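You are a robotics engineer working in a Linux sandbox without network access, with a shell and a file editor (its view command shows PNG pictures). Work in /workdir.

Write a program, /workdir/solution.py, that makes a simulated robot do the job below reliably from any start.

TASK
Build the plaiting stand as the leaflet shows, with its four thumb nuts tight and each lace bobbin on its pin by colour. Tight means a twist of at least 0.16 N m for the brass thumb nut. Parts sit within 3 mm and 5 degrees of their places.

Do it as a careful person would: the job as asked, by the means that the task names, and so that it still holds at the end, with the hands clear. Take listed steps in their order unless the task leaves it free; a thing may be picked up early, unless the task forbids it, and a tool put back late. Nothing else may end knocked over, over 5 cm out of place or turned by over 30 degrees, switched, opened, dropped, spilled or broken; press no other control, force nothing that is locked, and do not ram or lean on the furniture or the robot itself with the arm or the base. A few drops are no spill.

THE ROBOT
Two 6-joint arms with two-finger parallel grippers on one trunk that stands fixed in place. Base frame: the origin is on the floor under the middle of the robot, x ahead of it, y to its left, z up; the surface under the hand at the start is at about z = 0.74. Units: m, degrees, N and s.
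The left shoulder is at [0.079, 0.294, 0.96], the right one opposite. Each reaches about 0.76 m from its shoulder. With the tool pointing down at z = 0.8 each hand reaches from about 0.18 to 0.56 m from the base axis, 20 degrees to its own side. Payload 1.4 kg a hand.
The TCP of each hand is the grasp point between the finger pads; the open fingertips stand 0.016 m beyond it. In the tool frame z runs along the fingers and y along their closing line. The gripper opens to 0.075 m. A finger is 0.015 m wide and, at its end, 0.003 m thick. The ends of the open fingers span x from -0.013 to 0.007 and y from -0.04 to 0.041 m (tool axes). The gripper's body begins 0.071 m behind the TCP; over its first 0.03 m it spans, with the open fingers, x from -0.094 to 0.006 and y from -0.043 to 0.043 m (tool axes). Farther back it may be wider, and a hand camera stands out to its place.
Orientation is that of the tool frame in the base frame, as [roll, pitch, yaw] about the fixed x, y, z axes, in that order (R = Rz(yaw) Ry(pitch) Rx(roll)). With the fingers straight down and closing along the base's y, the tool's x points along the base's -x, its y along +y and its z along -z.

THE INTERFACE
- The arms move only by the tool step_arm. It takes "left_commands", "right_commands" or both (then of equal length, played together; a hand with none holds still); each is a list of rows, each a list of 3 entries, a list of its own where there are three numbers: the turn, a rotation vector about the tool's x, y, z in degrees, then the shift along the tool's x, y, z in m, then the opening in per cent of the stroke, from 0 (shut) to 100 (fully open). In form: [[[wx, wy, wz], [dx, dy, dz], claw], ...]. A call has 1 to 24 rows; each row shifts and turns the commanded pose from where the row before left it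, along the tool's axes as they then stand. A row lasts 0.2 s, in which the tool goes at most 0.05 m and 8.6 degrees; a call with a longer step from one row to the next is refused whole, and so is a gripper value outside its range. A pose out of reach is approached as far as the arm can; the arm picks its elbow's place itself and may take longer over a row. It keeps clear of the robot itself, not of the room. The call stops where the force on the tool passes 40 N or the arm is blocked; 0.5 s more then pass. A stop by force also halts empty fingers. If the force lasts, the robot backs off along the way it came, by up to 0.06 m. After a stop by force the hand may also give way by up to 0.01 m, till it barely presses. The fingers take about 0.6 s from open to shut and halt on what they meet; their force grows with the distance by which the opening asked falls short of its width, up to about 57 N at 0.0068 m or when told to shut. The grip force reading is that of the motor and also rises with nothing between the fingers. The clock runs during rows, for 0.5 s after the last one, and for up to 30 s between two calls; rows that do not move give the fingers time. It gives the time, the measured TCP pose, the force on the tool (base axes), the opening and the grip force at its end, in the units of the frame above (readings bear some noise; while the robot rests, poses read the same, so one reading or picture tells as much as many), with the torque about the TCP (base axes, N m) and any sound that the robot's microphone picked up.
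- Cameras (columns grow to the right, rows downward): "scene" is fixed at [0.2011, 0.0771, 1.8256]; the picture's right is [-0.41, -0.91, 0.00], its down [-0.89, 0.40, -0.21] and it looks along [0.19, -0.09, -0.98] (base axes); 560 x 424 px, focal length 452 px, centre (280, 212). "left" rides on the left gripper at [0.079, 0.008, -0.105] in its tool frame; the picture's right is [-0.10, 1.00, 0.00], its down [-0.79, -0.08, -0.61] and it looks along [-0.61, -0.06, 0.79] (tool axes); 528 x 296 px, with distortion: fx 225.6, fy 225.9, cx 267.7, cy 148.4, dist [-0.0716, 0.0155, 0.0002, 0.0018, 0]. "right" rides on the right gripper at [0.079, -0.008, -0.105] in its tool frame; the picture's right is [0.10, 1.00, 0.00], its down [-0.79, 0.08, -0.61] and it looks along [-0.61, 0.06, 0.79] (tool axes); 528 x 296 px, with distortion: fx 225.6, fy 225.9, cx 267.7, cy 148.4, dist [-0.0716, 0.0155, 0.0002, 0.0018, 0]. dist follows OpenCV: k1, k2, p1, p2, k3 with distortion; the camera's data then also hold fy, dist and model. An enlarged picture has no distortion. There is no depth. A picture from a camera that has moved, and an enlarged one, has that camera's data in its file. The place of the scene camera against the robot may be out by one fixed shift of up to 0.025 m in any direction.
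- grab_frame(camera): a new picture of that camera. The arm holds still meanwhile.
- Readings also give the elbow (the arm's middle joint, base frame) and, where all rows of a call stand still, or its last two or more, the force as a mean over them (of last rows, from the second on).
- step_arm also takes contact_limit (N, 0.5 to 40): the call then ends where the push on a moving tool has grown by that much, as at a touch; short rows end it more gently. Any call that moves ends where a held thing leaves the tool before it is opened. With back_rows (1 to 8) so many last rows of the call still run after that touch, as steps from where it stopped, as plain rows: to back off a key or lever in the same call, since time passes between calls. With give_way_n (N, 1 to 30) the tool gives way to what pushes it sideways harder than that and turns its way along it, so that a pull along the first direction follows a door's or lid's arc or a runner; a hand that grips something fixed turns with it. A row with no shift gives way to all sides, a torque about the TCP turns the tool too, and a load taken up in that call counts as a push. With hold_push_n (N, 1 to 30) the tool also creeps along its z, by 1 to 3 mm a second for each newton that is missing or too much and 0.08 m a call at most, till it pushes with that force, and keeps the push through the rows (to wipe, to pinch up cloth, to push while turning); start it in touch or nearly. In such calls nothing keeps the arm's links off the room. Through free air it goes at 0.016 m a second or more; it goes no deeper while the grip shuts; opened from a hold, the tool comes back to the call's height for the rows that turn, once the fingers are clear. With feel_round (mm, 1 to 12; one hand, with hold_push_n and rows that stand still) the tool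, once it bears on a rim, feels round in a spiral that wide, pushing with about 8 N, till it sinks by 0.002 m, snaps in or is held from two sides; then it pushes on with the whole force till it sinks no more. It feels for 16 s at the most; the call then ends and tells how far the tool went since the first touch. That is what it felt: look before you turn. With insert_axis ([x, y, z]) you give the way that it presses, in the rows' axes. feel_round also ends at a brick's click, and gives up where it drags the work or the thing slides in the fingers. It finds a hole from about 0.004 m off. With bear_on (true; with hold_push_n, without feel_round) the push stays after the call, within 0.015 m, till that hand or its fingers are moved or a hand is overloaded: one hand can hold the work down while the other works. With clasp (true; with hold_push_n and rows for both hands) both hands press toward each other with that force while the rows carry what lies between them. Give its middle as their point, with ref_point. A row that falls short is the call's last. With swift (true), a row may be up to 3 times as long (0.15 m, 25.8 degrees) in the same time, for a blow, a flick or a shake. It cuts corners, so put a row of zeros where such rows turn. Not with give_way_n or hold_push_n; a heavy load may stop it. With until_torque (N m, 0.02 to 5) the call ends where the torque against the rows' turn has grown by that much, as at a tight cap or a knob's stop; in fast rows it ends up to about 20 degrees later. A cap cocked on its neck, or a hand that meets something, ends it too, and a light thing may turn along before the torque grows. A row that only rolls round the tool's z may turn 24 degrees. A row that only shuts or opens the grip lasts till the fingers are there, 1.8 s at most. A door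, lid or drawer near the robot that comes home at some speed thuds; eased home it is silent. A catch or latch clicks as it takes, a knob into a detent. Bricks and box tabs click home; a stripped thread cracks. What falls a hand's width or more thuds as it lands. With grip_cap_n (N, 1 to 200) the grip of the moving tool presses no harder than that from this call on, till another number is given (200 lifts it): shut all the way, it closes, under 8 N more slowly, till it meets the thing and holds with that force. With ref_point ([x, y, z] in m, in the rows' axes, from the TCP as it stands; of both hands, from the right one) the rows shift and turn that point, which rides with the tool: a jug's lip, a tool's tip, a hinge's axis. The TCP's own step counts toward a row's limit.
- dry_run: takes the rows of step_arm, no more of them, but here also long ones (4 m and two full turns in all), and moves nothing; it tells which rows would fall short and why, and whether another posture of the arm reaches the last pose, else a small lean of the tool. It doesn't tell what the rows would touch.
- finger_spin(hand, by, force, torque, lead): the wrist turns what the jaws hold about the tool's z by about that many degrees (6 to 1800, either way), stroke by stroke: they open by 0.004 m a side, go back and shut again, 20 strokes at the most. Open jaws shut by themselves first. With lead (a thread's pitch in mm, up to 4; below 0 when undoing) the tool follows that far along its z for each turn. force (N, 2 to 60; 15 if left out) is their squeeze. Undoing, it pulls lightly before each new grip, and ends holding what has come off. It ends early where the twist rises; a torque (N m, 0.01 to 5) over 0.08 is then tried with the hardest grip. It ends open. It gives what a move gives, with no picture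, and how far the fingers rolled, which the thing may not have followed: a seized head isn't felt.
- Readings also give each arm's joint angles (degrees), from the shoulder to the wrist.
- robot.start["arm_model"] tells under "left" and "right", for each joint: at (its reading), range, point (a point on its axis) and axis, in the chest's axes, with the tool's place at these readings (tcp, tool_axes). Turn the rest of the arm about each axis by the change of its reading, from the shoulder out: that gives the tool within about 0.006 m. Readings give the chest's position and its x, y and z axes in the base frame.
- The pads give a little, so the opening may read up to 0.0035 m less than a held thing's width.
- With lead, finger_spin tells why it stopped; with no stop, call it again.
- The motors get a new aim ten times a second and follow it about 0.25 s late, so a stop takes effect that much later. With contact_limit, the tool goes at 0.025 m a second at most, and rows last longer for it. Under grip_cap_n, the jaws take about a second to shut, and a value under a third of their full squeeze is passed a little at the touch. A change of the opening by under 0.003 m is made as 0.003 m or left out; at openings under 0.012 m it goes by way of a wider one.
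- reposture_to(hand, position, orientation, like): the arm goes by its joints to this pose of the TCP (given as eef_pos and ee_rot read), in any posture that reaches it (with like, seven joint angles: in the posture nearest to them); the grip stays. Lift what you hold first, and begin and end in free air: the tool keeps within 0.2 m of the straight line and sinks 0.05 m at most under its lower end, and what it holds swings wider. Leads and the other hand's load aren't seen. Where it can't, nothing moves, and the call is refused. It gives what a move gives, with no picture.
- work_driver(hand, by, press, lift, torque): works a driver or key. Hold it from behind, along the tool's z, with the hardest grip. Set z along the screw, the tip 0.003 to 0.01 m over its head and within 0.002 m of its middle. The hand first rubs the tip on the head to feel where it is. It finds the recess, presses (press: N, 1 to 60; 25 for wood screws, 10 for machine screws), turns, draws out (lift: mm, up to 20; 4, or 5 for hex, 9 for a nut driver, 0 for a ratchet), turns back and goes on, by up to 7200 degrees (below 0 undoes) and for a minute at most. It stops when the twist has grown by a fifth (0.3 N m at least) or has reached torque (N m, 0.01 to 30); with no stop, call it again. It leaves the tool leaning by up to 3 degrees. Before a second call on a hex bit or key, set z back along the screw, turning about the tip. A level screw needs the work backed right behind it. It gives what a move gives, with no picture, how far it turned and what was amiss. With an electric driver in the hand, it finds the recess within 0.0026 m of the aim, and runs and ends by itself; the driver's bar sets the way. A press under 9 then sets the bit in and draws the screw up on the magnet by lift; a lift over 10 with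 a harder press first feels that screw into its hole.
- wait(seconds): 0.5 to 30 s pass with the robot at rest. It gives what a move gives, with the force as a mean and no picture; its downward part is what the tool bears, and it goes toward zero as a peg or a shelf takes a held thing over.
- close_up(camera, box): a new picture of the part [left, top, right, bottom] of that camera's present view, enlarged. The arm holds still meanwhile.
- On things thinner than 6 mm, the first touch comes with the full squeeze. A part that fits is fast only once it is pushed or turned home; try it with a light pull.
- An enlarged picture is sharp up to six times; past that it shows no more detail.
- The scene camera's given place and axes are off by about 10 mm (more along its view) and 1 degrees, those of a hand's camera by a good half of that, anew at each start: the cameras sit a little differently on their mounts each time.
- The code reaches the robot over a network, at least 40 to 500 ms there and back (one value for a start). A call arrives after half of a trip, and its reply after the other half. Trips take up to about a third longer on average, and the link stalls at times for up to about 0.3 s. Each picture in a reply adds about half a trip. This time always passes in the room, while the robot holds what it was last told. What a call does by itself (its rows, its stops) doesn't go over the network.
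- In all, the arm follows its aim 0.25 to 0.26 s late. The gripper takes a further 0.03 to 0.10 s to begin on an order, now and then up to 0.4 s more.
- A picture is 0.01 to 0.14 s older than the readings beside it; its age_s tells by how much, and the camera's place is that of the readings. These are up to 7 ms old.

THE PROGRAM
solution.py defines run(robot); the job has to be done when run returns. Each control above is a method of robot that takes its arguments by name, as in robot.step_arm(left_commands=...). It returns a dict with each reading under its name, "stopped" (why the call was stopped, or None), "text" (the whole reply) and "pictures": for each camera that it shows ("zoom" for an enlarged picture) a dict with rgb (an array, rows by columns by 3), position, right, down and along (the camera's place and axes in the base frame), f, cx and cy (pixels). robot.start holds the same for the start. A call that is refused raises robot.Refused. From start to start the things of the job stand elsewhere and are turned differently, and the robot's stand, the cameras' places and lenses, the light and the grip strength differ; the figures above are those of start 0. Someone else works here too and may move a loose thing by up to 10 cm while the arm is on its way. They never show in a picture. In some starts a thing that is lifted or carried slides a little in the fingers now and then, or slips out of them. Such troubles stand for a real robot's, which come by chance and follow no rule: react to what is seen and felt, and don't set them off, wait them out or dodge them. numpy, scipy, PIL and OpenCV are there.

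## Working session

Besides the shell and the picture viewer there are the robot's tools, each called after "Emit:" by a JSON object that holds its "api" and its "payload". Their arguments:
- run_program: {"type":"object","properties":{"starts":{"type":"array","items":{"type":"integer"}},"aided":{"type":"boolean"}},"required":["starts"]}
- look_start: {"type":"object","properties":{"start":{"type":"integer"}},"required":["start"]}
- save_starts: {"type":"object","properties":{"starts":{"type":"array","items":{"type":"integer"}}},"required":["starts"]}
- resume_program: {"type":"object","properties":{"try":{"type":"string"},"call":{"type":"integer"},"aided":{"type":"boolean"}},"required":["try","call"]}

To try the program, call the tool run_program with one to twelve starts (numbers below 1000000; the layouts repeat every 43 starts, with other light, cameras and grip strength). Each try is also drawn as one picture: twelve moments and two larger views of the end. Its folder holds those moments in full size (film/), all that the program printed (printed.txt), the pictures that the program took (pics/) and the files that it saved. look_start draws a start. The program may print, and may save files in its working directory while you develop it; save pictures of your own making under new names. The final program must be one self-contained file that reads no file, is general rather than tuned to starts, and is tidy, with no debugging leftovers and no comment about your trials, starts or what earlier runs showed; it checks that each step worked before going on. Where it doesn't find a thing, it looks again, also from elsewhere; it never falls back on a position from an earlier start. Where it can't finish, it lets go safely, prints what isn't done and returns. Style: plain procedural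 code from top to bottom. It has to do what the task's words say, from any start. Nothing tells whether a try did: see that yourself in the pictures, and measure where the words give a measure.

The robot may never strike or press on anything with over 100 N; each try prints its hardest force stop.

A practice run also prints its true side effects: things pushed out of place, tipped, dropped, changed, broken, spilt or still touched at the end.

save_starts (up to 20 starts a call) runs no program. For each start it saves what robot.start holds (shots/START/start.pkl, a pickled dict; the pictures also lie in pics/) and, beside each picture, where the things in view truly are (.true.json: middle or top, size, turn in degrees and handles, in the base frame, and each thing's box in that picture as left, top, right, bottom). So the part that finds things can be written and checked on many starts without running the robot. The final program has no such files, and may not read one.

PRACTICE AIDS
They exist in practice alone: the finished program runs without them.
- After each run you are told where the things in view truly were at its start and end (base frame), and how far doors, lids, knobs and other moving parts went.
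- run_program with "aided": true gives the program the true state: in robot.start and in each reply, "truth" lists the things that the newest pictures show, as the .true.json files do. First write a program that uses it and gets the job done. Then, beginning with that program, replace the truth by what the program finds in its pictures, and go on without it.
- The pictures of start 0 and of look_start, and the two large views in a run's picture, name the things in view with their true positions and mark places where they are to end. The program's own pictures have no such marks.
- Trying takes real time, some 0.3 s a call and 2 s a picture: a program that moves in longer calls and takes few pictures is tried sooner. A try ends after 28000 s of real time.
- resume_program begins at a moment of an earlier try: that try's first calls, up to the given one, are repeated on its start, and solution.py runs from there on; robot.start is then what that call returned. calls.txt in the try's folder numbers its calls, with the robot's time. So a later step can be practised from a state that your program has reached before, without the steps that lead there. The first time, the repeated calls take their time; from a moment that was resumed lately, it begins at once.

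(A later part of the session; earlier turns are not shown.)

Emit:
{"api": "run_program", "payload": {"starts": [42,107,110,123,127,7955,32009,32639,37933,34582,37610,54018]}}

```text
start 42: the program ran to its end; ended at 1809 s after 807 calls; force stops 0; side effects: none; picture: runs/044_start42/film.png
truly, at the start (base frame, m): plaiting stand foot middle [0.395, 0.065, 0.784], turned -90.0 degrees; brass counterweight middle [0.21, 0.047, 0.76], turned -121.0 degrees; brass counterweight middle [0.208, -0.073, 0.76], turned 147.0 degrees; stand leg middle [0.48, -0.08, 0.823], turned -90.0 degrees; stand leg middle [0.48, -0.132, 0.823], turned -90.0 degrees; stand leg middle [0.48, -0.184, 0.823], turned -90.0 degrees; stand leg middle [0.48, -0.236, 0.823], turned -90.0 degrees; round stand top middle [0.42, 0.295, 0.784], turned -90.0 degrees; white lace guide middle [0.25, 0.12, 0.764], turned -90.0 degrees; red lace bobbin middle [0.325, -0.127, 0.771], turned -90.0 degrees; red lace bobbin middle [0.379, -0.193, 0.771], turned 15.0 degrees; black lace bobbin middle [0.395, -0.07, 0.771], turned -90.0 degrees; black lace bobbin middle [0.34, -0.278, 0.771], turned 84.0 degrees; teal lace bobbin middle [0.372, -0.328, 0.757], turned 162.0 degrees; teal lace bobbin middle [0.323, -0.047, 0.771], turned 4.0 degrees; orange lace bobbin middle [0.325, -0.184, 0.771], turned -90.0 degrees
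truly, at the end (base frame, m): plaiting stand foot middle [0.394, 0.065, 0.784], turned -91.0 degrees; brass counterweight middle [0.394, 0.065, 0.791], turned -17.0 degrees; brass counterweight middle [0.394, 0.065, 0.803], turned -78.0 degrees; stand leg middle [0.361, 0.099, 0.839], turned -93.0 degrees; stand leg middle [0.36, 0.031, 0.839], turned -1.0 degrees; stand leg middle [0.429, 0.099, 0.839], turned -93.0 degrees; stand leg middle [0.428, 0.031, 0.839], turned -91.0 degrees; round stand top middle [0.394, 0.066, 0.901], turned -91.0 degrees; white lace guide middle [0.394, 0.065, 0.897], turned -91.0 degrees; red lace bobbin middle [0.327, 0.039, 0.916], turned -62.0 degrees; red lace bobbin middle [0.328, 0.095, 0.916], turned 59.0 degrees; black lace bobbin middle [0.365, -0.001, 0.916], turned -46.0 degrees; black lace bobbin middle [0.42, -0.001, 0.916], turned 128.0 degrees; teal lace bobbin middle [0.46, 0.037, 0.916], turned -154.0 degrees; teal lace bobbin middle [0.461, 0.092, 0.916], turned 4.0 degrees; orange lace bobbin middle [0.422, 0.132, 0.916], turned -47.0 degrees
Trying again: the right hand did not get through
The stand is built.

start 107: the program ran to its end; ended at 1999 s after 880 calls; force stops 0; side effects: none; picture: runs/044_start107/film.png
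truly, at the start (base frame, m): plaiting stand foot middle [0.545, -0.035, 0.784], turned -90.0 degrees; brass counterweight middle [0.527, 0.088, 0.76], turned -127.0 degrees; brass counterweight middle [0.342, -0.087, 0.76], turned -60.0 degrees; stand leg middle [0.63, -0.18, 0.823], turned -90.0 degrees; stand leg middle [0.63, -0.232, 0.823], turned -90.0 degrees; stand leg middle [0.63, -0.284, 0.823], turned -90.0 degrees; stand leg middle [0.63, -0.336, 0.823], turned -90.0 degrees; round stand top middle [0.57, 0.195, 0.784], turned -90.0 degrees; white lace guide middle [0.372, 0.147, 0.764], turned 0.0 degrees; red lace bobbin middle [0.502, -0.225, 0.771], turned 42.0 degrees; red lace bobbin middle [0.583, -0.296, 0.771], turned -20.0 degrees; black lace bobbin middle [0.545, -0.17, 0.771], turned -90.0 degrees; black lace bobbin middle [0.501, -0.435, 0.757], turned -82.0 degrees; teal lace bobbin middle [0.583, -0.424, 0.752], turned 19.0 degrees; teal lace bobbin middle [0.475, -0.17, 0.771], turned -90.0 degrees; orange lace bobbin middle [0.517, -0.358, 0.771], turned -128.0 degrees
truly, at the end (base frame, m): plaiting stand foot middle [0.545, -0.035, 0.784], turned -91.0 degrees; brass counterweight middle [0.545, -0.035, 0.803], turned -143.0 degrees; brass counterweight middle [0.545, -0.035, 0.791], turned -76.0 degrees; stand leg middle [0.511, -0.069, 0.839], turned -93.0 degrees; stand leg middle [0.511, -0.001, 0.839], turned -93.0 degrees; stand leg middle [0.579, -0.002, 0.839], turned -93.0 degrees; stand leg middle [0.579, -0.07, 0.839], turned -93.0 degrees; round stand top middle [0.545, -0.036, 0.901], turned -91.0 degrees; white lace guide middle [0.545, -0.036, 0.897], turned -46.0 degrees; red lace bobbin middle [0.478, -0.063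, 0.916], turned 61.0 degrees; red lace bobbin middle [0.479, -0.008, 0.916], turned 9.0 degrees; black lace bobbin middle [0.571, -0.103, 0.916], turned -84.0 degrees; black lace bobbin middle [0.516, -0.102, 0.916], turned -39.0 degrees; teal lace bobbin middle [0.611, -0.064, 0.916], turned -152.0 degrees; teal lace bobbin middle [0.612, -0.01, 0.916], turned -74.0 degrees; orange lace bobbin middle [0.573, 0.03, 0.916], turned -83.0 degrees
The stand is built.

start 110: the program ran to its end; ended at 2112 s after 857 calls; force stops 0; side effects: none; picture: runs/044_start110/film.png
truly, at the start (base frame, m): plaiting stand foot middle [0.544, 0.107, 0.784], turned -178.0 degrees; brass counterweight middle [0.355, 0.04, 0.76], turned -150.0 degrees; brass counterweight middle [0.38, -0.032, 0.76], turned 88.0 degrees; stand leg middle [0.63, -0.08, 0.823], turned -90.0 degrees; stand leg middle [0.63, -0.132, 0.823], turned -90.0 degrees; stand leg middle [0.63, -0.184, 0.823], turned -90.0 degrees; stand leg middle [0.63, -0.236, 0.823], turned -90.0 degrees; round stand top middle [0.57, 0.295, 0.784], turned -90.0 degrees; white lace guide middle [0.416, -0.105, 0.764], turned -79.0 degrees; red lace bobbin middle [0.475, -0.127, 0.771], turned -90.0 degrees; red lace bobbin middle [0.59, -0.169, 0.771], turned -2.0 degrees; black lace bobbin middle [0.546, -0.003, 0.771], turned -92.0 degrees; black lace bobbin middle [0.498, -0.322, 0.752], turned -7.0 degrees; teal lace bobbin middle [0.591, -0.251, 0.771], turned 78.0 degrees; teal lace bobbin middle [0.518, -0.069, 0.771], turned -89.0 degrees; orange lace bobbin middle [0.48, -0.171, 0.771], turned -9.0 degrees
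truly, at the end (base frame, m): plaiting stand foot middle [0.544, 0.107, 0.784], turned -179.0 degrees; brass counterweight middle [0.544, 0.107, 0.791], turned -141.0 degrees; brass counterweight middle [0.544, 0.107, 0.803], turned 105.0 degrees; stand leg middle [0.577, 0.142, 0.839], turned -89.0 degrees; stand leg middle [0.509, 0.14, 0.839], turned -90.0 degrees; stand leg middle [0.511, 0.072, 0.839], turned -91.0 degrees; stand leg middle [0.579, 0.074, 0.839], turned -89.0 degrees; round stand top middle [0.544, 0.108, 0.901], turned -88.0 degrees; white lace guide middle [0.544, 0.107, 0.897], turned -47.0 degrees; red lace bobbin middle [0.57, 0.175, 0.916], turned -52.0 degrees; red lace bobbin middle [0.515, 0.173, 0.916], turned 30.0 degrees; black lace bobbin middle [0.479, 0.078, 0.916], turned -121.0 degrees; black lace bobbin middle [0.477, 0.133, 0.916], turned 65.0 degrees; teal lace bobbin middle [0.518, 0.041, 0.916], turned 105.0 degrees; teal lace bobbin middle [0.574, 0.042, 0.916], turned -72.0 degrees; orange lace bobbin middle [0.61, 0.137, 0.916], turned 22.0 degrees
The stand is built.

start 123: the program ran to its end; ended at 2652 s after 989 calls; force stops 0; side effects: none; picture: runs/044_start123/film.png
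truly, at the start (base frame, m): plaiting stand foot middle [0.545, 0.165, 0.784], turned -90.0 degrees; brass counterweight middle [0.389, 0.3, 0.76], turned -76.0 degrees; brass counterweight middle [0.361, -0.003, 0.76], turned 87.0 degrees; stand leg middle [0.63, 0.02, 0.823], turned -90.0 degrees; stand leg middle [0.63, -0.032, 0.823], turned -90.0 degrees; stand leg middle [0.63, -0.084, 0.823], turned -90.0 degrees; stand leg middle [0.63, -0.136, 0.823], turned -90.0 degrees; round stand top middle [0.57, 0.395, 0.784], turned -90.0 degrees; white lace guide middle [0.392, 0.19, 0.764], turned 102.0 degrees; red lace bobbin middle [0.475, -0.027, 0.771], turned -90.0 degrees; red lace bobbin middle [0.585, -0.115, 0.771], turned 92.0 degrees; black lace bobbin middle [0.529, 0.059, 0.771], turned 135.0 degrees; black lace bobbin middle [0.466, -0.239, 0.757], turned 130.0 degrees; teal lace bobbin middle [0.532, -0.189, 0.771], turned 178.0 degrees; teal lace bobbin middle [0.475, 0.03, 0.771], turned -90.0 degrees; orange lace bobbin middle [0.456, -0.071, 0.771], turned 162.0 degrees
truly, at the end (base frame, m): plaiting stand foot middle [0.545, 0.164, 0.784], turned -90.0 degrees; brass counterweight middle [0.545, 0.164, 0.791], turned -91.0 degrees; brass counterweight middle [0.545, 0.165, 0.803], turned 117.0 degrees; stand leg middle [0.579, 0.131, 0.839], turned -90.0 degrees; stand leg middle [0.58, 0.198, 0.839], turned -91.0 degrees; stand leg middle [0.512, 0.199, 0.839], turned -93.0 degrees; stand leg middle [0.511, 0.131, 0.839], turned -93.0 degrees; round stand top middle [0.545, 0.165, 0.901], turned -90.0 degrees; white lace guide middle [0.544, 0.165, 0.897], turned 101.0 degrees; red lace bobbin middle [0.475, -0.027, 0.771], turned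 -90.0 degrees; red lace bobbin middle [0.585, -0.115, 0.771], turned 92.0 degrees; black lace bobbin middle [0.529, 0.059, 0.771], turned 135.0 degrees; black lace bobbin middle [0.466, -0.239, 0.757], turned 130.0 degrees; teal lace bobbin middle [0.666, 0.199, 0.771], turned 16.0 degrees; teal lace bobbin middle [0.611, 0.137, 0.916], turned -75.0 degrees; orange lace bobbin middle [0.456, -0.071, 0.771], turned 162.0 degrees
Trying again: the bobbin is not on its seat
Trying again: no way is open to take a bobbin
Trying again: no way is open to take a bobbin
Trying again: no way is open to take a bobbin
Trying again: no way is open to take a bobbin
Trying again: no way is open to take a bobbin
Trying again: no way is open to take a bobbin
Trying again: no way is open to take a bobbin
Trying again: no way is open to take a bobbin
Trying again: no way is open to take a bobbin
Trying again: no way is open to take a bobbin
Trying again: no way is open to take a bobbin
Trying again: no way is open to take a bobbin
Trying again: no way is open to take a bobbin
Trying again: no way is open to take a bobbin
Trying again: no way is open to take a bobbin
Trying again: no way is open to take a bobbin
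Trying again: no way is open to take a bobbin
Trying again: no way is open to take a bobbin
Trying again: no way is open to take a bobbin
Stopped: a bobbin could not be fitted
Not done: teal bobbin, orange bobbin, orange bobbin, red bobbin, red bobbin, black bobbin, black bobbin

start 127: the program ran to its end; ended at 1758 s after 772 calls; force stops 0; side effects: none; picture: runs/044_start127/film.png
truly, at the start (base frame, m): plaiting stand foot middle [0.395, 0.115, 0.784], turned -90.0 degrees; brass counterweight middle [0.245, 0.075, 0.76], turned -90.0 degrees; brass counterweight middle [0.221, 0.015, 0.76], turned 64.0 degrees; stand leg middle [0.48, -0.03, 0.823], turned -90.0 degrees; stand leg middle [0.48, -0.082, 0.823], turned -90.0 degrees; stand leg middle [0.48, -0.134, 0.823], turned -90.0 degrees; stand leg middle [0.48, -0.186, 0.823], turned -90.0 degrees; round stand top middle [0.42, 0.345, 0.784], turned -90.0 degrees; white lace guide middle [0.201, 0.372, 0.764], turned -24.0 degrees; red lace bobbin middle [0.325, -0.077, 0.771], turned -90.0 degrees; red lace bobbin middle [0.395, -0.134, 0.771], turned -90.0 degrees; black lace bobbin middle [0.378, 0.008, 0.771], turned -104.0 degrees; black lace bobbin middle [0.355, -0.274, 0.757], turned 105.0 degrees; teal lace bobbin middle [0.422, -0.236, 0.771], turned 158.0 degrees; teal lace bobbin middle [0.331, 0.001, 0.771], turned 8.0 degrees; orange lace bobbin middle [0.325, -0.134, 0.771], turned -90.0 degrees
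truly, at the end (base frame, m): plaiting stand foot middle [0.395, 0.115, 0.784], turned -90.0 degrees; brass counterweight middle [0.394, 0.115, 0.791], turned -61.0 degrees; brass counterweight middle [0.394, 0.115, 0.803], turned 34.0 degrees; stand leg middle [0.429, 0.149, 0.839], turned -93.0 degrees; stand leg middle [0.361, 0.149, 0.839], turned -91.0 degrees; stand leg middle [0.36, 0.081, 0.839], turned -2.0 degrees; stand leg middle [0.428, 0.081, 0.839], turned -1.0 degrees; round stand top middle [0.394, 0.115, 0.901], turned -91.0 degrees; white lace guide middle [0.394, 0.115, 0.897], turned 96.0 degrees; red lace bobbin middle [0.327, 0.088, 0.916], turned -63.0 degrees; red lace bobbin middle [0.327, 0.143, 0.916], turned -76.0 degrees; black lace bobbin middle [0.366, 0.049, 0.916], turned -99.0 degrees; black lace bobbin middle [0.421, 0.048, 0.916], turned 150.0 degrees; teal lace bobbin middle [0.46, 0.087, 0.916], turned -172.0 degrees; teal lace bobbin middle [0.461, 0.142, 0.916], turned 8.0 degrees; orange lace bobbin middle [0.422, 0.181, 0.916], turned -48.0 degrees
The stand is built.

start 7955: the program ran to its end; ended at 1999 s after 789 calls; force stops 0; side effects: none; picture: runs/044_start7955/film.png
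truly, at the start (base frame, m): plaiting stand foot middle [0.445, 0.165, 0.784], turned -90.0 degrees; brass counterweight middle [0.278, 0.414, 0.76], turned 176.0 degrees; brass counterweight middle [0.272, -0.023, 0.76], turned 21.0 degrees; stand leg middle [0.53, 0.02, 0.823], turned -90.0 degrees; stand leg middle [0.53, -0.032, 0.823], turned -90.0 degrees; stand leg middle [0.53, -0.084, 0.823], turned -90.0 degrees; stand leg middle [0.53, -0.136, 0.823], turned -90.0 degrees; round stand top middle [0.47, 0.395, 0.784], turned -90.0 degrees; white lace guide middle [0.304, 0.18, 0.764], turned -90.0 degrees; red lace bobbin middle [0.375, -0.027, 0.771], turned -90.0 degrees; red lace bobbin middle [0.458, -0.118, 0.771], turned 31.0 degrees; black lace bobbin middle [0.445, 0.03, 0.771], turned -90.0 degrees; black lace bobbin middle [0.406, -0.236, 0.757], turned -122.0 degrees; teal lace bobbin middle [0.423, -0.169, 0.771], turned -158.0 degrees; teal lace bobbin middle [0.375, 0.03, 0.771], turned -90.0 degrees; orange lace bobbin middle [0.375, -0.084, 0.771], turned -90.0 degrees
truly, at the end (base frame, m): plaiting stand foot middle [0.444, 0.165, 0.784], turned -91.0 degrees; brass counterweight middle [0.444, 0.165, 0.803], turned 115.0 degrees; brass counterweight middle [0.444, 0.165, 0.791], turned 65.0 degrees; stand leg middle [0.477, 0.131, 0.839], turned -92.0 degrees; stand leg middle [0.479, 0.199, 0.839], turned -93.0 degrees; stand leg middle [0.411, 0.2, 0.839], turned -93.0 degrees; stand leg middle [0.41, 0.132, 0.839], turned -4.0 degrees; round stand top middle [0.444, 0.165, 0.901], turned -91.0 degrees; white lace guide middle [0.443, 0.165, 0.897], turned 119.0 degrees; red lace bobbin middle [0.377, 0.139, 0.916], turned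 -76.0 degrees; red lace bobbin middle [0.378, 0.194, 0.916], turned 59.0 degrees; black lace bobbin middle [0.415, 0.099, 0.916], turned -91.0 degrees; black lace bobbin middle [0.47, 0.098, 0.916], turned -97.0 degrees; teal lace bobbin middle [0.511, 0.191, 0.916], turned -115.0 degrees; teal lace bobbin middle [0.51, 0.136, 0.916], turned -60.0 degrees; orange lace bobbin middle [0.473, 0.231, 0.916], turned -49.0 degrees
The stand is built.

start 32009: the program ran to its end; ended at 1765 s after 777 calls; force stops 0; side effects: none; picture: runs/044_start32009/film.png
truly, at the start (base frame, m): plaiting stand foot middle [0.445, 0.065, 0.784], turned -90.0 degrees; brass counterweight middle [0.259, -0.048, 0.76], turned 125.0 degrees; brass counterweight middle [0.322, -0.097, 0.76], turned -17.0 degrees; stand leg middle [0.53, -0.08, 0.823], turned -90.0 degrees; stand leg middle [0.53, -0.132, 0.823], turned -90.0 degrees; stand leg middle [0.53, -0.184, 0.823], turned -90.0 degrees; stand leg middle [0.53, -0.236, 0.823], turned -90.0 degrees; round stand top middle [0.47, 0.295, 0.784], turned -90.0 degrees; white lace guide middle [0.3, 0.12, 0.764], turned -90.0 degrees; red lace bobbin middle [0.375, -0.127, 0.771], turned -90.0 degrees; red lace bobbin middle [0.445, -0.184, 0.771], turned -90.0 degrees; black lace bobbin middle [0.454, -0.054, 0.771], turned 41.0 degrees; black lace bobbin middle [0.395, -0.335, 0.757], turned 179.0 degrees; teal lace bobbin middle [0.449, -0.288, 0.771], turned 92.0 degrees; teal lace bobbin middle [0.375, -0.07, 0.771], turned -90.0 degrees; orange lace bobbin middle [0.351, -0.173, 0.771], turned 96.0 degrees
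truly, at the end (base frame, m): plaiting stand foot middle [0.445, 0.065, 0.784], turned -90.0 degrees; brass counterweight middle [0.445, 0.064, 0.803], turned 155.0 degrees; brass counterweight middle [0.445, 0.064, 0.791], turned 13.0 degrees; stand leg middle [0.411, 0.099, 0.839], turned -93.0 degrees; stand leg middle [0.411, 0.031, 0.839], turned -2.0 degrees; stand leg middle [0.479, 0.099, 0.839], turned -91.0 degrees; stand leg middle [0.478, 0.031, 0.839], turned -91.0 degrees; round stand top middle [0.444, 0.065, 0.901], turned -91.0 degrees; white lace guide middle [0.444, 0.066, 0.897], turned 14.0 degrees; red lace bobbin middle [0.378, 0.039, 0.916], turned -61.0 degrees; red lace bobbin middle [0.378, 0.094, 0.916], turned -47.0 degrees; black lace bobbin middle [0.416, -0.001, 0.916], turned -4.0 degrees; black lace bobbin middle [0.471, -0.001, 0.916], turned -137.0 degrees; teal lace bobbin middle [0.511, 0.092, 0.916], turned 136.0 degrees; teal lace bobbin middle [0.51, 0.037, 0.916], turned -76.0 degrees; orange lace bobbin middle [0.473, 0.131, 0.916], turned 125.0 degrees
The stand is built.

start 32639: the program ran to its end; ended at 2052 s after 878 calls; force stops 0; side effects: none; picture: runs/044_start32639/film.png
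truly, at the start (base frame, m): plaiting stand foot middle [0.445, 0.165, 0.784], turned -90.0 degrees; brass counterweight middle [0.243, 0.01, 0.76], turned -122.0 degrees; brass counterweight middle [0.229, -0.062, 0.757], turned -159.0 degrees; stand leg middle [0.53, 0.02, 0.823], turned -90.0 degrees; stand leg middle [0.53, -0.032, 0.823], turned -90.0 degrees; stand leg middle [0.53, -0.084, 0.823], turned -90.0 degrees; stand leg middle [0.53, -0.136, 0.823], turned -90.0 degrees; round stand top middle [0.47, 0.395, 0.784], turned -90.0 degrees; white lace guide middle [0.271, 0.161, 0.764], turned 99.0 degrees; red lace bobbin middle [0.375, -0.027, 0.771], turned -90.0 degrees; red lace bobbin middle [0.493, -0.109, 0.771], turned 15.0 degrees; black lace bobbin middle [0.445, 0.03, 0.771], turned -90.0 degrees; black lace bobbin middle [0.399, -0.182, 0.771], turned -154.0 degrees; teal lace bobbin middle [0.471, -0.186, 0.771], turned -60.0 degrees; teal lace bobbin middle [0.396, 0.022, 0.771], turned -177.0 degrees; orange lace bobbin middle [0.414, -0.09, 0.771], turned -26.0 degrees
truly, at the end (base frame, m): plaiting stand foot middle [0.445, 0.165, 0.784], turned -91.0 degrees; brass counterweight middle [0.445, 0.164, 0.791], turned -61.0 degrees; brass counterweight middle [0.444, 0.165, 0.803], turned -16.0 degrees; stand leg middle [0.478, 0.131, 0.839], turned -91.0 degrees; stand leg middle [0.479, 0.198, 0.839], turned -92.0 degrees; stand leg middle [0.411, 0.199, 0.839], turned -94.0 degrees; stand leg middle [0.41, 0.131, 0.839], turned -2.0 degrees; round stand top middle [0.444, 0.166, 0.901], turned -91.0 degrees; white lace guide middle [0.445, 0.166, 0.897], turned 170.0 degrees; red lace bobbin middle [0.377, 0.139, 0.916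], turned -75.0 degrees; red lace bobbin middle [0.378, 0.194, 0.916], turned 45.0 degrees; black lace bobbin middle [0.416, 0.099, 0.916], turned -105.0 degrees; black lace bobbin middle [0.471, 0.099, 0.916], turned -125.0 degrees; teal lace bobbin middle [0.511, 0.192, 0.916], turned -30.0 degrees; teal lace bobbin middle [0.51, 0.137, 0.916], turned -162.0 degrees; orange lace bobbin middle [0.418, 0.232, 0.916], turned 3.0 degrees
Trying again: the guide has left the fingers
The stand is built.

start 37933: the program ran to its end; ended at 2178 s after 840 calls; force stops 0; side effects: none; picture: runs/044_start37933/film.png
truly, at the start (base frame, m): plaiting stand foot middle [0.545, 0.015, 0.784], turned -90.0 degrees; brass counterweight middle [0.425, -0.012, 0.76], turned -118.0 degrees; brass counterweight middle [0.417, -0.102, 0.76], turned 0.0 degrees; stand leg middle [0.63, -0.13, 0.823], turned -90.0 degrees; stand leg middle [0.63, -0.182, 0.823], turned -90.0 degrees; stand leg middle [0.63, -0.234, 0.823], turned -90.0 degrees; stand leg middle [0.63, -0.286, 0.823], turned -90.0 degrees; round stand top middle [0.57, 0.245, 0.784], turned -90.0 degrees; white lace guide middle [0.4, 0.07, 0.764], turned -90.0 degrees; red lace bobbin middle [0.46, -0.194, 0.771], turned 1.0 degrees; red lace bobbin middle [0.578, -0.225, 0.771], turned 129.0 degrees; black lace bobbin middle [0.545, -0.12, 0.771], turned -90.0 degrees; black lace bobbin middle [0.458, -0.328, 0.771], turned -173.0 degrees; teal lace bobbin middle [0.564, -0.28, 0.771], turned 56.0 degrees; teal lace bobbin middle [0.475, -0.12, 0.771], turned -90.0 degrees; orange lace bobbin middle [0.475, -0.234, 0.771], turned -90.0 degrees
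truly, at the end (base frame, m): plaiting stand foot middle [0.545, 0.015, 0.784], turned -90.0 degrees; brass counterweight middle [0.545, 0.014, 0.803], turned -119.0 degrees; brass counterweight middle [0.545, 0.015, 0.791], turned 15.0 degrees; stand leg middle [0.511, 0.049, 0.839], turned -93.0 degrees; stand leg middle [0.511, -0.019, 0.839], turned -93.0 degrees; stand leg middle [0.579, 0.049, 0.839], turned -92.0 degrees; stand leg middle [0.579, -0.019, 0.839], turned -92.0 degrees; round stand top middle [0.545, 0.016, 0.901], turned -90.0 degrees; white lace guide middle [0.545, 0.016, 0.897], turned -76.0 degrees; red lace bobbin middle [0.478, -0.011, 0.916], turned 16.0 degrees; red lace bobbin middle [0.479, 0.044, 0.916], turned 157.0 degrees; black lace bobbin middle [0.517, -0.05, 0.916], turned -151.0 degrees; black lace bobbin middle [0.572, -0.051, 0.916], turned -142.0 degrees; teal lace bobbin middle [0.611, -0.013, 0.916], turned 84.0 degrees; teal lace bobbin middle [0.612, 0.043, 0.916], turned -61.0 degrees; orange lace bobbin middle [0.518, 0.082, 0.916], turned -61.0 degrees
The stand is built.

start 34582: the program ran to its end; ended at 1837 s after 810 calls; force stops 0; side effects: none; picture: runs/044_start34582/film.png
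truly, at the start (base frame, m): plaiting stand foot middle [0.395, 0.115, 0.784], turned -90.0 degrees; brass counterweight middle [0.215, -0.074, 0.76], turned 160.0 degrees; brass counterweight middle [0.197, 0.044, 0.76], turned 51.0 degrees; stand leg middle [0.48, -0.03, 0.823], turned -90.0 degrees; stand leg middle [0.48, -0.082, 0.823], turned -90.0 degrees; stand leg middle [0.48, -0.134, 0.823], turned -90.0 degrees; stand leg middle [0.48, -0.186, 0.823], turned -90.0 degrees; round stand top middle [0.42, 0.345, 0.784], turned -90.0 degrees; white lace guide middle [0.198, 0.454, 0.764], turned 174.0 degrees; red lace bobbin middle [0.325, -0.077, 0.771], turned -90.0 degrees; red lace bobbin middle [0.395, -0.134, 0.771], turned -90.0 degrees; black lace bobbin middle [0.395, -0.02, 0.771], turned -90.0 degrees; black lace bobbin middle [0.325, -0.191, 0.771], turned -90.0 degrees; teal lace bobbin middle [0.359, -0.286, 0.757], turned 60.0 degrees; teal lace bobbin middle [0.325, -0.02, 0.771], turned -90.0 degrees; orange lace bobbin middle [0.325, -0.134, 0.771], turned -90.0 degrees
truly, at the end (base frame, m): plaiting stand foot middle [0.395, 0.115, 0.784], turned -90.0 degrees; brass counterweight middle [0.395, 0.114, 0.791], turned -95.0 degrees; brass counterweight middle [0.395, 0.115, 0.803], turned 126.0 degrees; stand leg middle [0.429, 0.149, 0.839], turned -92.0 degrees; stand leg middle [0.361, 0.149, 0.839], turned -93.0 degrees; stand leg middle [0.36, 0.081, 0.839], turned -2.0 degrees; stand leg middle [0.428, 0.081, 0.839], turned -91.0 degrees; round stand top middle [0.394, 0.115, 0.901], turned -90.0 degrees; white lace guide middle [0.394, 0.116, 0.897], turned -162.0 degrees; red lace bobbin middle [0.327, 0.088, 0.916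], turned -76.0 degrees; red lace bobbin middle [0.327, 0.143, 0.916], turned -61.0 degrees; black lace bobbin middle [0.366, 0.049, 0.916], turned -135.0 degrees; black lace bobbin middle [0.421, 0.048, 0.916], turned -61.0 degrees; teal lace bobbin middle [0.461, 0.143, 0.916], turned 104.0 degrees; teal lace bobbin middle [0.461, 0.088, 0.916], turned -75.0 degrees; orange lace bobbin middle [0.367, 0.182, 0.916], turned -46.0 degrees
The stand is built.

start 37610: the program ran to its end; ended at 2266 s after 881 calls; force stops 0; side effects: none; picture: runs/044_start37610/film.png
truly, at the start (base frame, m): plaiting stand foot middle [0.496, 0.032, 0.784], turned 2.0 degrees; brass counterweight middle [0.296, 0.032, 0.76], turned 34.0 degrees; brass counterweight middle [0.321, -0.098, 0.76], turned -106.0 degrees; stand leg middle [0.58, -0.08, 0.823], turned -90.0 degrees; stand leg middle [0.58, -0.132, 0.823], turned -90.0 degrees; stand leg middle [0.58, -0.184, 0.823], turned -90.0 degrees; stand leg middle [0.58, -0.236, 0.823], turned -90.0 degrees; round stand top middle [0.52, 0.295, 0.784], turned -90.0 degrees; white lace guide middle [0.315, 0.133, 0.764], turned -84.0 degrees; red lace bobbin middle [0.413, -0.127, 0.771], turned -140.0 degrees; red lace bobbin middle [0.487, -0.223, 0.771], turned -104.0 degrees; black lace bobbin middle [0.495, -0.07, 0.771], turned -90.0 degrees; black lace bobbin middle [0.438, -0.267, 0.771], turned 61.0 degrees; teal lace bobbin middle [0.524, -0.276, 0.771], turned -98.0 degrees; teal lace bobbin middle [0.437, -0.074, 0.771], turned -156.0 degrees; orange lace bobbin middle [0.437, -0.198, 0.771], turned 57.0 degrees
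truly, at the end (base frame, m): plaiting stand foot middle [0.496, 0.032, 0.784], turned 2.0 degrees; brass counterweight middle [0.495, 0.032, 0.791], turned 49.0 degrees; brass counterweight middle [0.495, 0.032, 0.803], turned -74.0 degrees; stand leg middle [0.461, 0.065, 0.839], turned -91.0 degrees; stand leg middle [0.463, -0.003, 0.839], turned -91.0 degrees; stand leg middle [0.528, 0.067, 0.839], turned -91.0 degrees; stand leg middle [0.53, -0.001, 0.839], turned -88.0 degrees; round stand top middle [0.495, 0.033, 0.901], turned -88.0 degrees; white lace guide middle [0.496, 0.033, 0.897], turned -60.0 degrees; red lace bobbin middle [0.525, -0.032, 0.916], turned -138.0 degrees; red lace bobbin middle [0.469, -0.034, 0.916], turned -86.0 degrees; black lace bobbin middle [0.561, 0.062, 0.916], turned -28.0 degrees; black lace bobbin middle [0.563, 0.008, 0.916], turned 93.0 degrees; teal lace bobbin middle [0.466, 0.099, 0.916], turned -56.0 degrees; teal lace bobbin middle [0.521, 0.101, 0.916], turned -135.0 degrees; orange lace bobbin middle [0.43, 0.004, 0.916], turned 82.0 degrees
Trying again: the nut has left the fingers
The stand is built.

start 54018: the program ran to its end; ended at 2440 s after 971 calls; force stops 0; side effects: none; picture: runs/044_start54018/film.png
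truly, at the start (base frame, m): plaiting stand foot middle [0.395, 0.115, 0.784], turned -90.0 degrees; brass counterweight middle [0.215, -0.074, 0.76], turned 160.0 degrees; brass counterweight middle [0.197, 0.044, 0.76], turned 51.0 degrees; stand leg middle [0.48, -0.03, 0.823], turned -90.0 degrees; stand leg middle [0.48, -0.082, 0.823], turned -90.0 degrees; stand leg middle [0.48, -0.134, 0.823], turned -90.0 degrees; stand leg middle [0.48, -0.186, 0.823], turned -90.0 degrees; round stand top middle [0.42, 0.345, 0.784], turned -90.0 degrees; white lace guide middle [0.198, 0.454, 0.764], turned 174.0 degrees; red lace bobbin middle [0.325, -0.077, 0.771], turned -90.0 degrees; red lace bobbin middle [0.395, -0.134, 0.771], turned -90.0 degrees; black lace bobbin middle [0.395, -0.02, 0.771], turned -90.0 degrees; black lace bobbin middle [0.325, -0.191, 0.771], turned -90.0 degrees; teal lace bobbin middle [0.359, -0.286, 0.757], turned 60.0 degrees; teal lace bobbin middle [0.325, -0.02, 0.771], turned -90.0 degrees; orange lace bobbin middle [0.325, -0.134, 0.771], turned -90.0 degrees
truly, at the end (base frame, m): plaiting stand foot middle [0.395, 0.115, 0.784], turned -90.0 degrees; brass counterweight middle [0.395, 0.115, 0.791], turned -95.0 degrees; brass counterweight middle [0.395, 0.115, 0.803], turned 126.0 degrees; stand leg middle [0.429, 0.149, 0.839], turned -92.0 degrees; stand leg middle [0.361, 0.149, 0.839], turned -90.0 degrees; stand leg middle [0.361, 0.081, 0.839], turned -3.0 degrees; stand leg middle [0.429, 0.081, 0.839], turned -92.0 degrees; round stand top middle [0.395, 0.115, 0.901], turned -90.0 degrees; white lace guide middle [0.396, 0.116, 0.897], turned -156.0 degrees; red lace bobbin middle [0.329, 0.087, 0.916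], turned -80.0 degrees; red lace bobbin middle [0.329, 0.142, 0.916], turned -75.0 degrees; black lace bobbin middle [0.368, 0.049, 0.916], turned 0.0 degrees; black lace bobbin middle [0.423, 0.048, 0.916], turned -63.0 degrees; teal lace bobbin middle [0.461, 0.143, 0.916], turned 104.0 degrees; teal lace bobbin middle [0.462, 0.088, 0.916], turned -75.0 degrees; orange lace bobbin middle [0.368, 0.181, 0.916], turned -49.0 degrees
Trying again: the nut has left the fingers
Trying again: the nut is not on its seat
Trying again: the nut does not go onto its seat
Trying again: the left hand did not get through
Trying again: the right hand did not get through
The stand is built.
```

```bash
cd /workdir && cmp solution.py solution_044.py && echo same && wc -l solution.py && grep -n -i -E "truth|open\(|imwrite|pickle|np\.save|np\.load|debug" solution.py | head; ls runs | grep '^044'; echo ---; tail -40 runs/044_start123/printed.txt
```

```text
same
2033 solution.py
044_start107
044_start110
044_start123
044_start127
044_start32009
044_start32639
044_start34582
044_start37610
044_start37933
044_start42
044_start54018
044_start7955
---
Trying again: the bobbin is not on its seat
Trying again: no way is open to take a bobbin
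Trying again: no way is open to take a bobbin
Trying again: no way is open to take a bobbin
Trying again: no way is open to take a bobbin
Trying again: no way is open to take a bobbin
Trying again: no way is open to take a bobbin
Trying again: no way is open to take a bobbin
Trying again: no way is open to take a bobbin
Trying again: no way is open to take a bobbin
Trying again: no way is open to take a bobbin
Trying again: no way is open to take a bobbin
Trying again: no way is open to take a bobbin
Trying again: no way is open to take a bobbin
Trying again: no way is open to take a bobbin
Trying again: no way is open to take a bobbin
Trying again: no way is open to take a bobbin
Trying again: no way is open to take a bobbin
Trying again: no way is open to take a bobbin
Trying again: no way is open to take a bobbin
Stopped: a bobbin could not be fitted
Not done: teal bobbin, orange bobbin, orange bobbin, red bobbin, red bobbin, black bobbin, black bobbin
```

View /workdir/runs/044_start123/film.png

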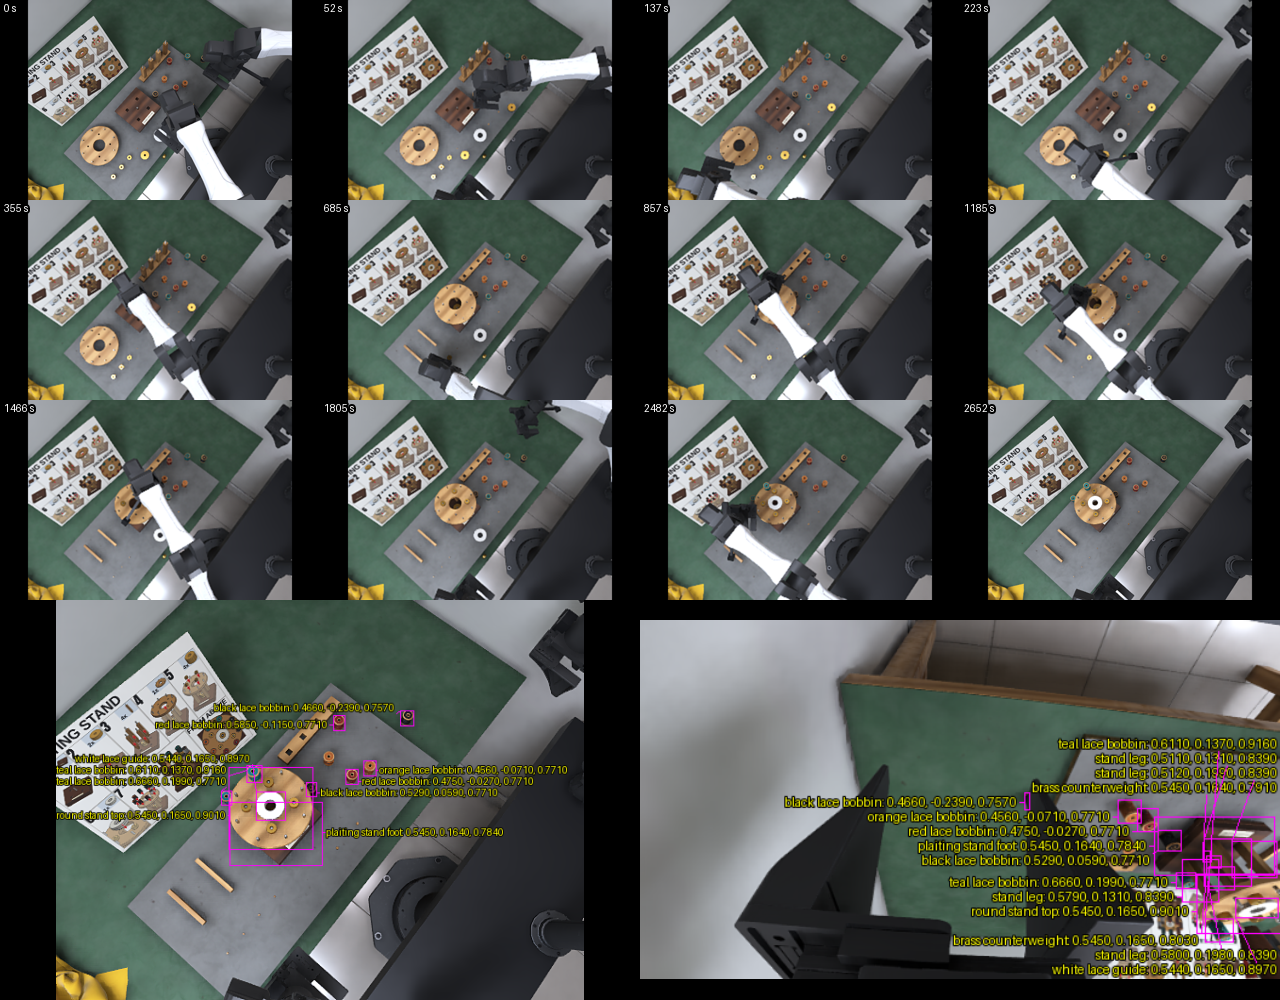

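```bash
cd /workdir && for s in 42 107 110 123 127 7955 32009 32639 37933 34582 37610 54018; do echo "== $s"; uniq -c runs/044_start$s/printed.txt | head -12; done; ls runs/044_start123 | head; echo; grep -n -i -E "#.*(start [0-9]|trial|try [0-9]|run [0-9]|earlier run|practice|layout)" solution.py | head
```

```text
== 42
      1 Trying again: the right hand did not get through
      1 The stand is built.
== 107
      1 The stand is built.
== 110
      1 The stand is built.
== 123
      1 Trying again: the bobbin is not on its seat
     19 Trying again: no way is open to take a bobbin
      1 Stopped: a bobbin could not be fitted
      1 Not done: teal bobbin, orange bobbin, orange bobbin, red bobbin, red bobbin, black bobbin, black bobbin
== 127
      1 The stand is built.
== 7955
      1 The stand is built.
== 32009
      1 The stand is built.
== 32639
      1 Trying again: the guide has left the fingers
      1 The stand is built.
== 37933
      1 The stand is built.
== 34582
      1 The stand is built.
== 37610
      1 Trying again: the nut has left the fingers
      1 The stand is built.
== 54018
      1 Trying again: the nut has left the fingers
      1 Trying again: the nut is not on its seat
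      1 Trying again: the nut does not go onto its seat
      1 Trying again: the left hand did not get through
      1 Trying again: the right hand did not get through
      1 The stand is built.
calls.txt
film
film.png
pics
printed.txt
solution.py
```

View /workdir/runs/044_start42/film.png

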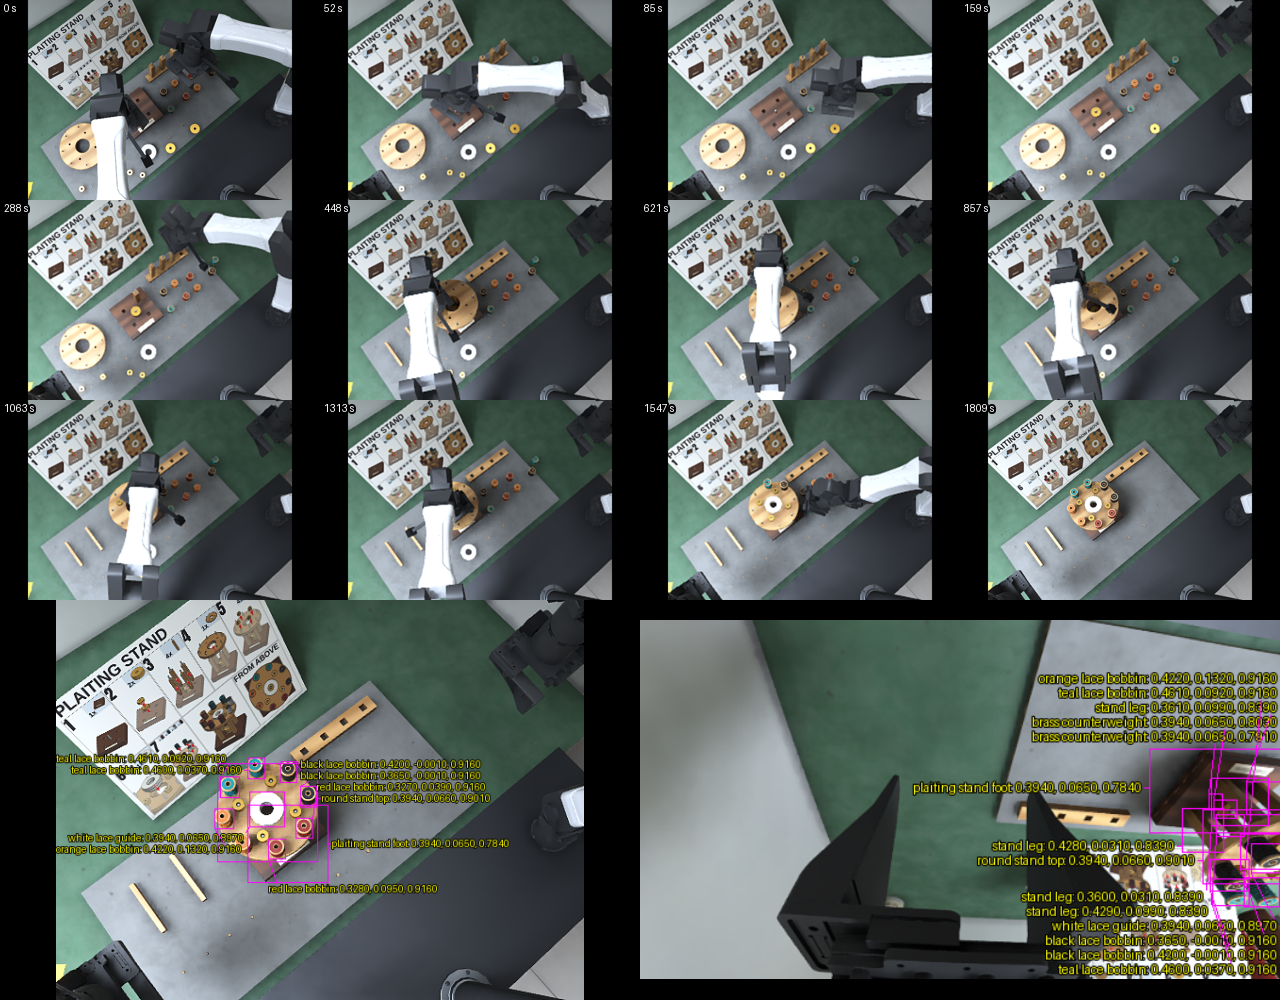

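View /workdir/runs/044_start54018/film.png

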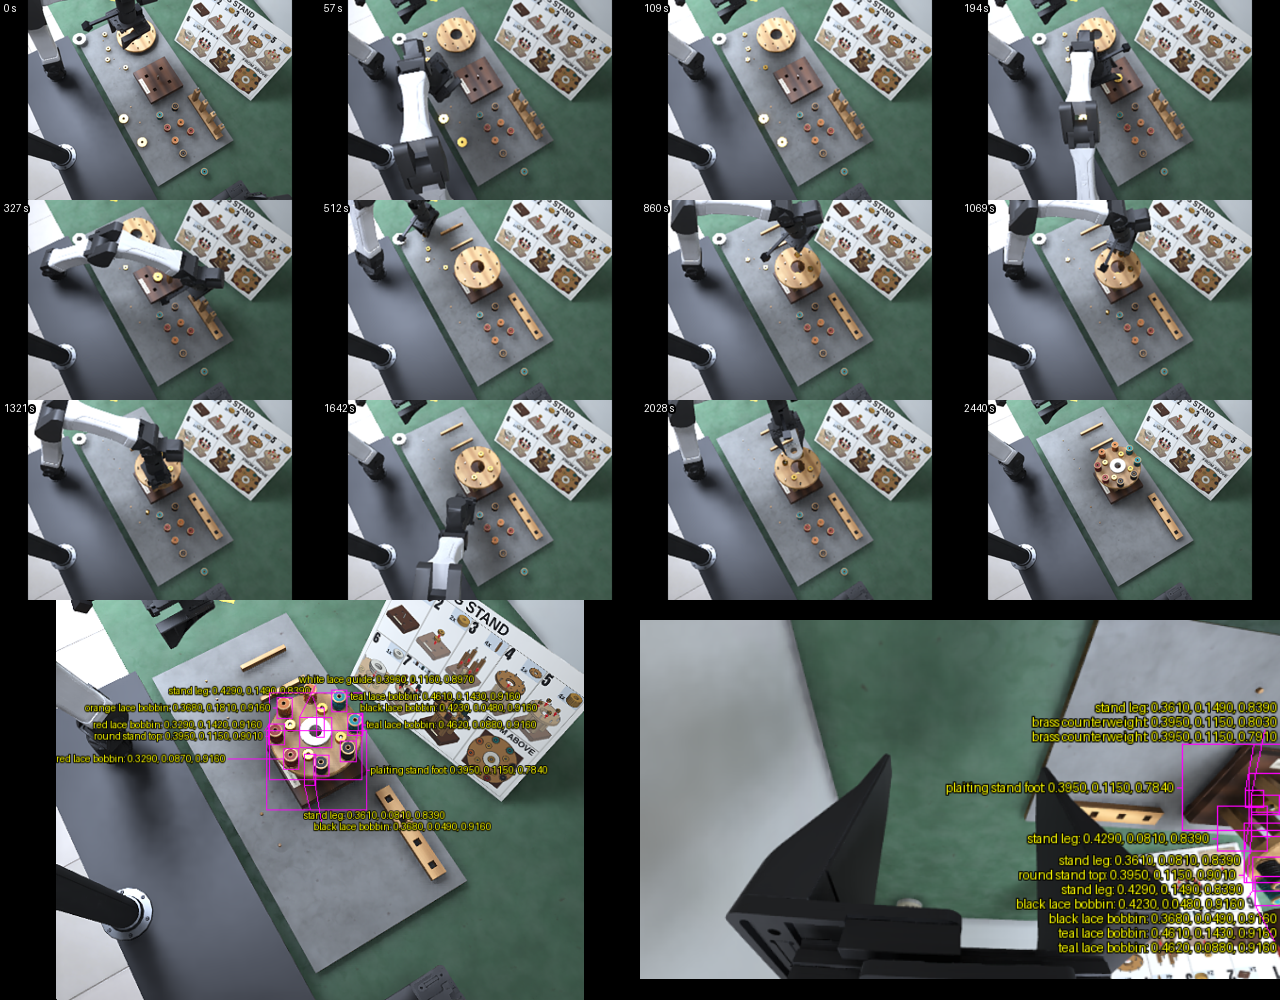

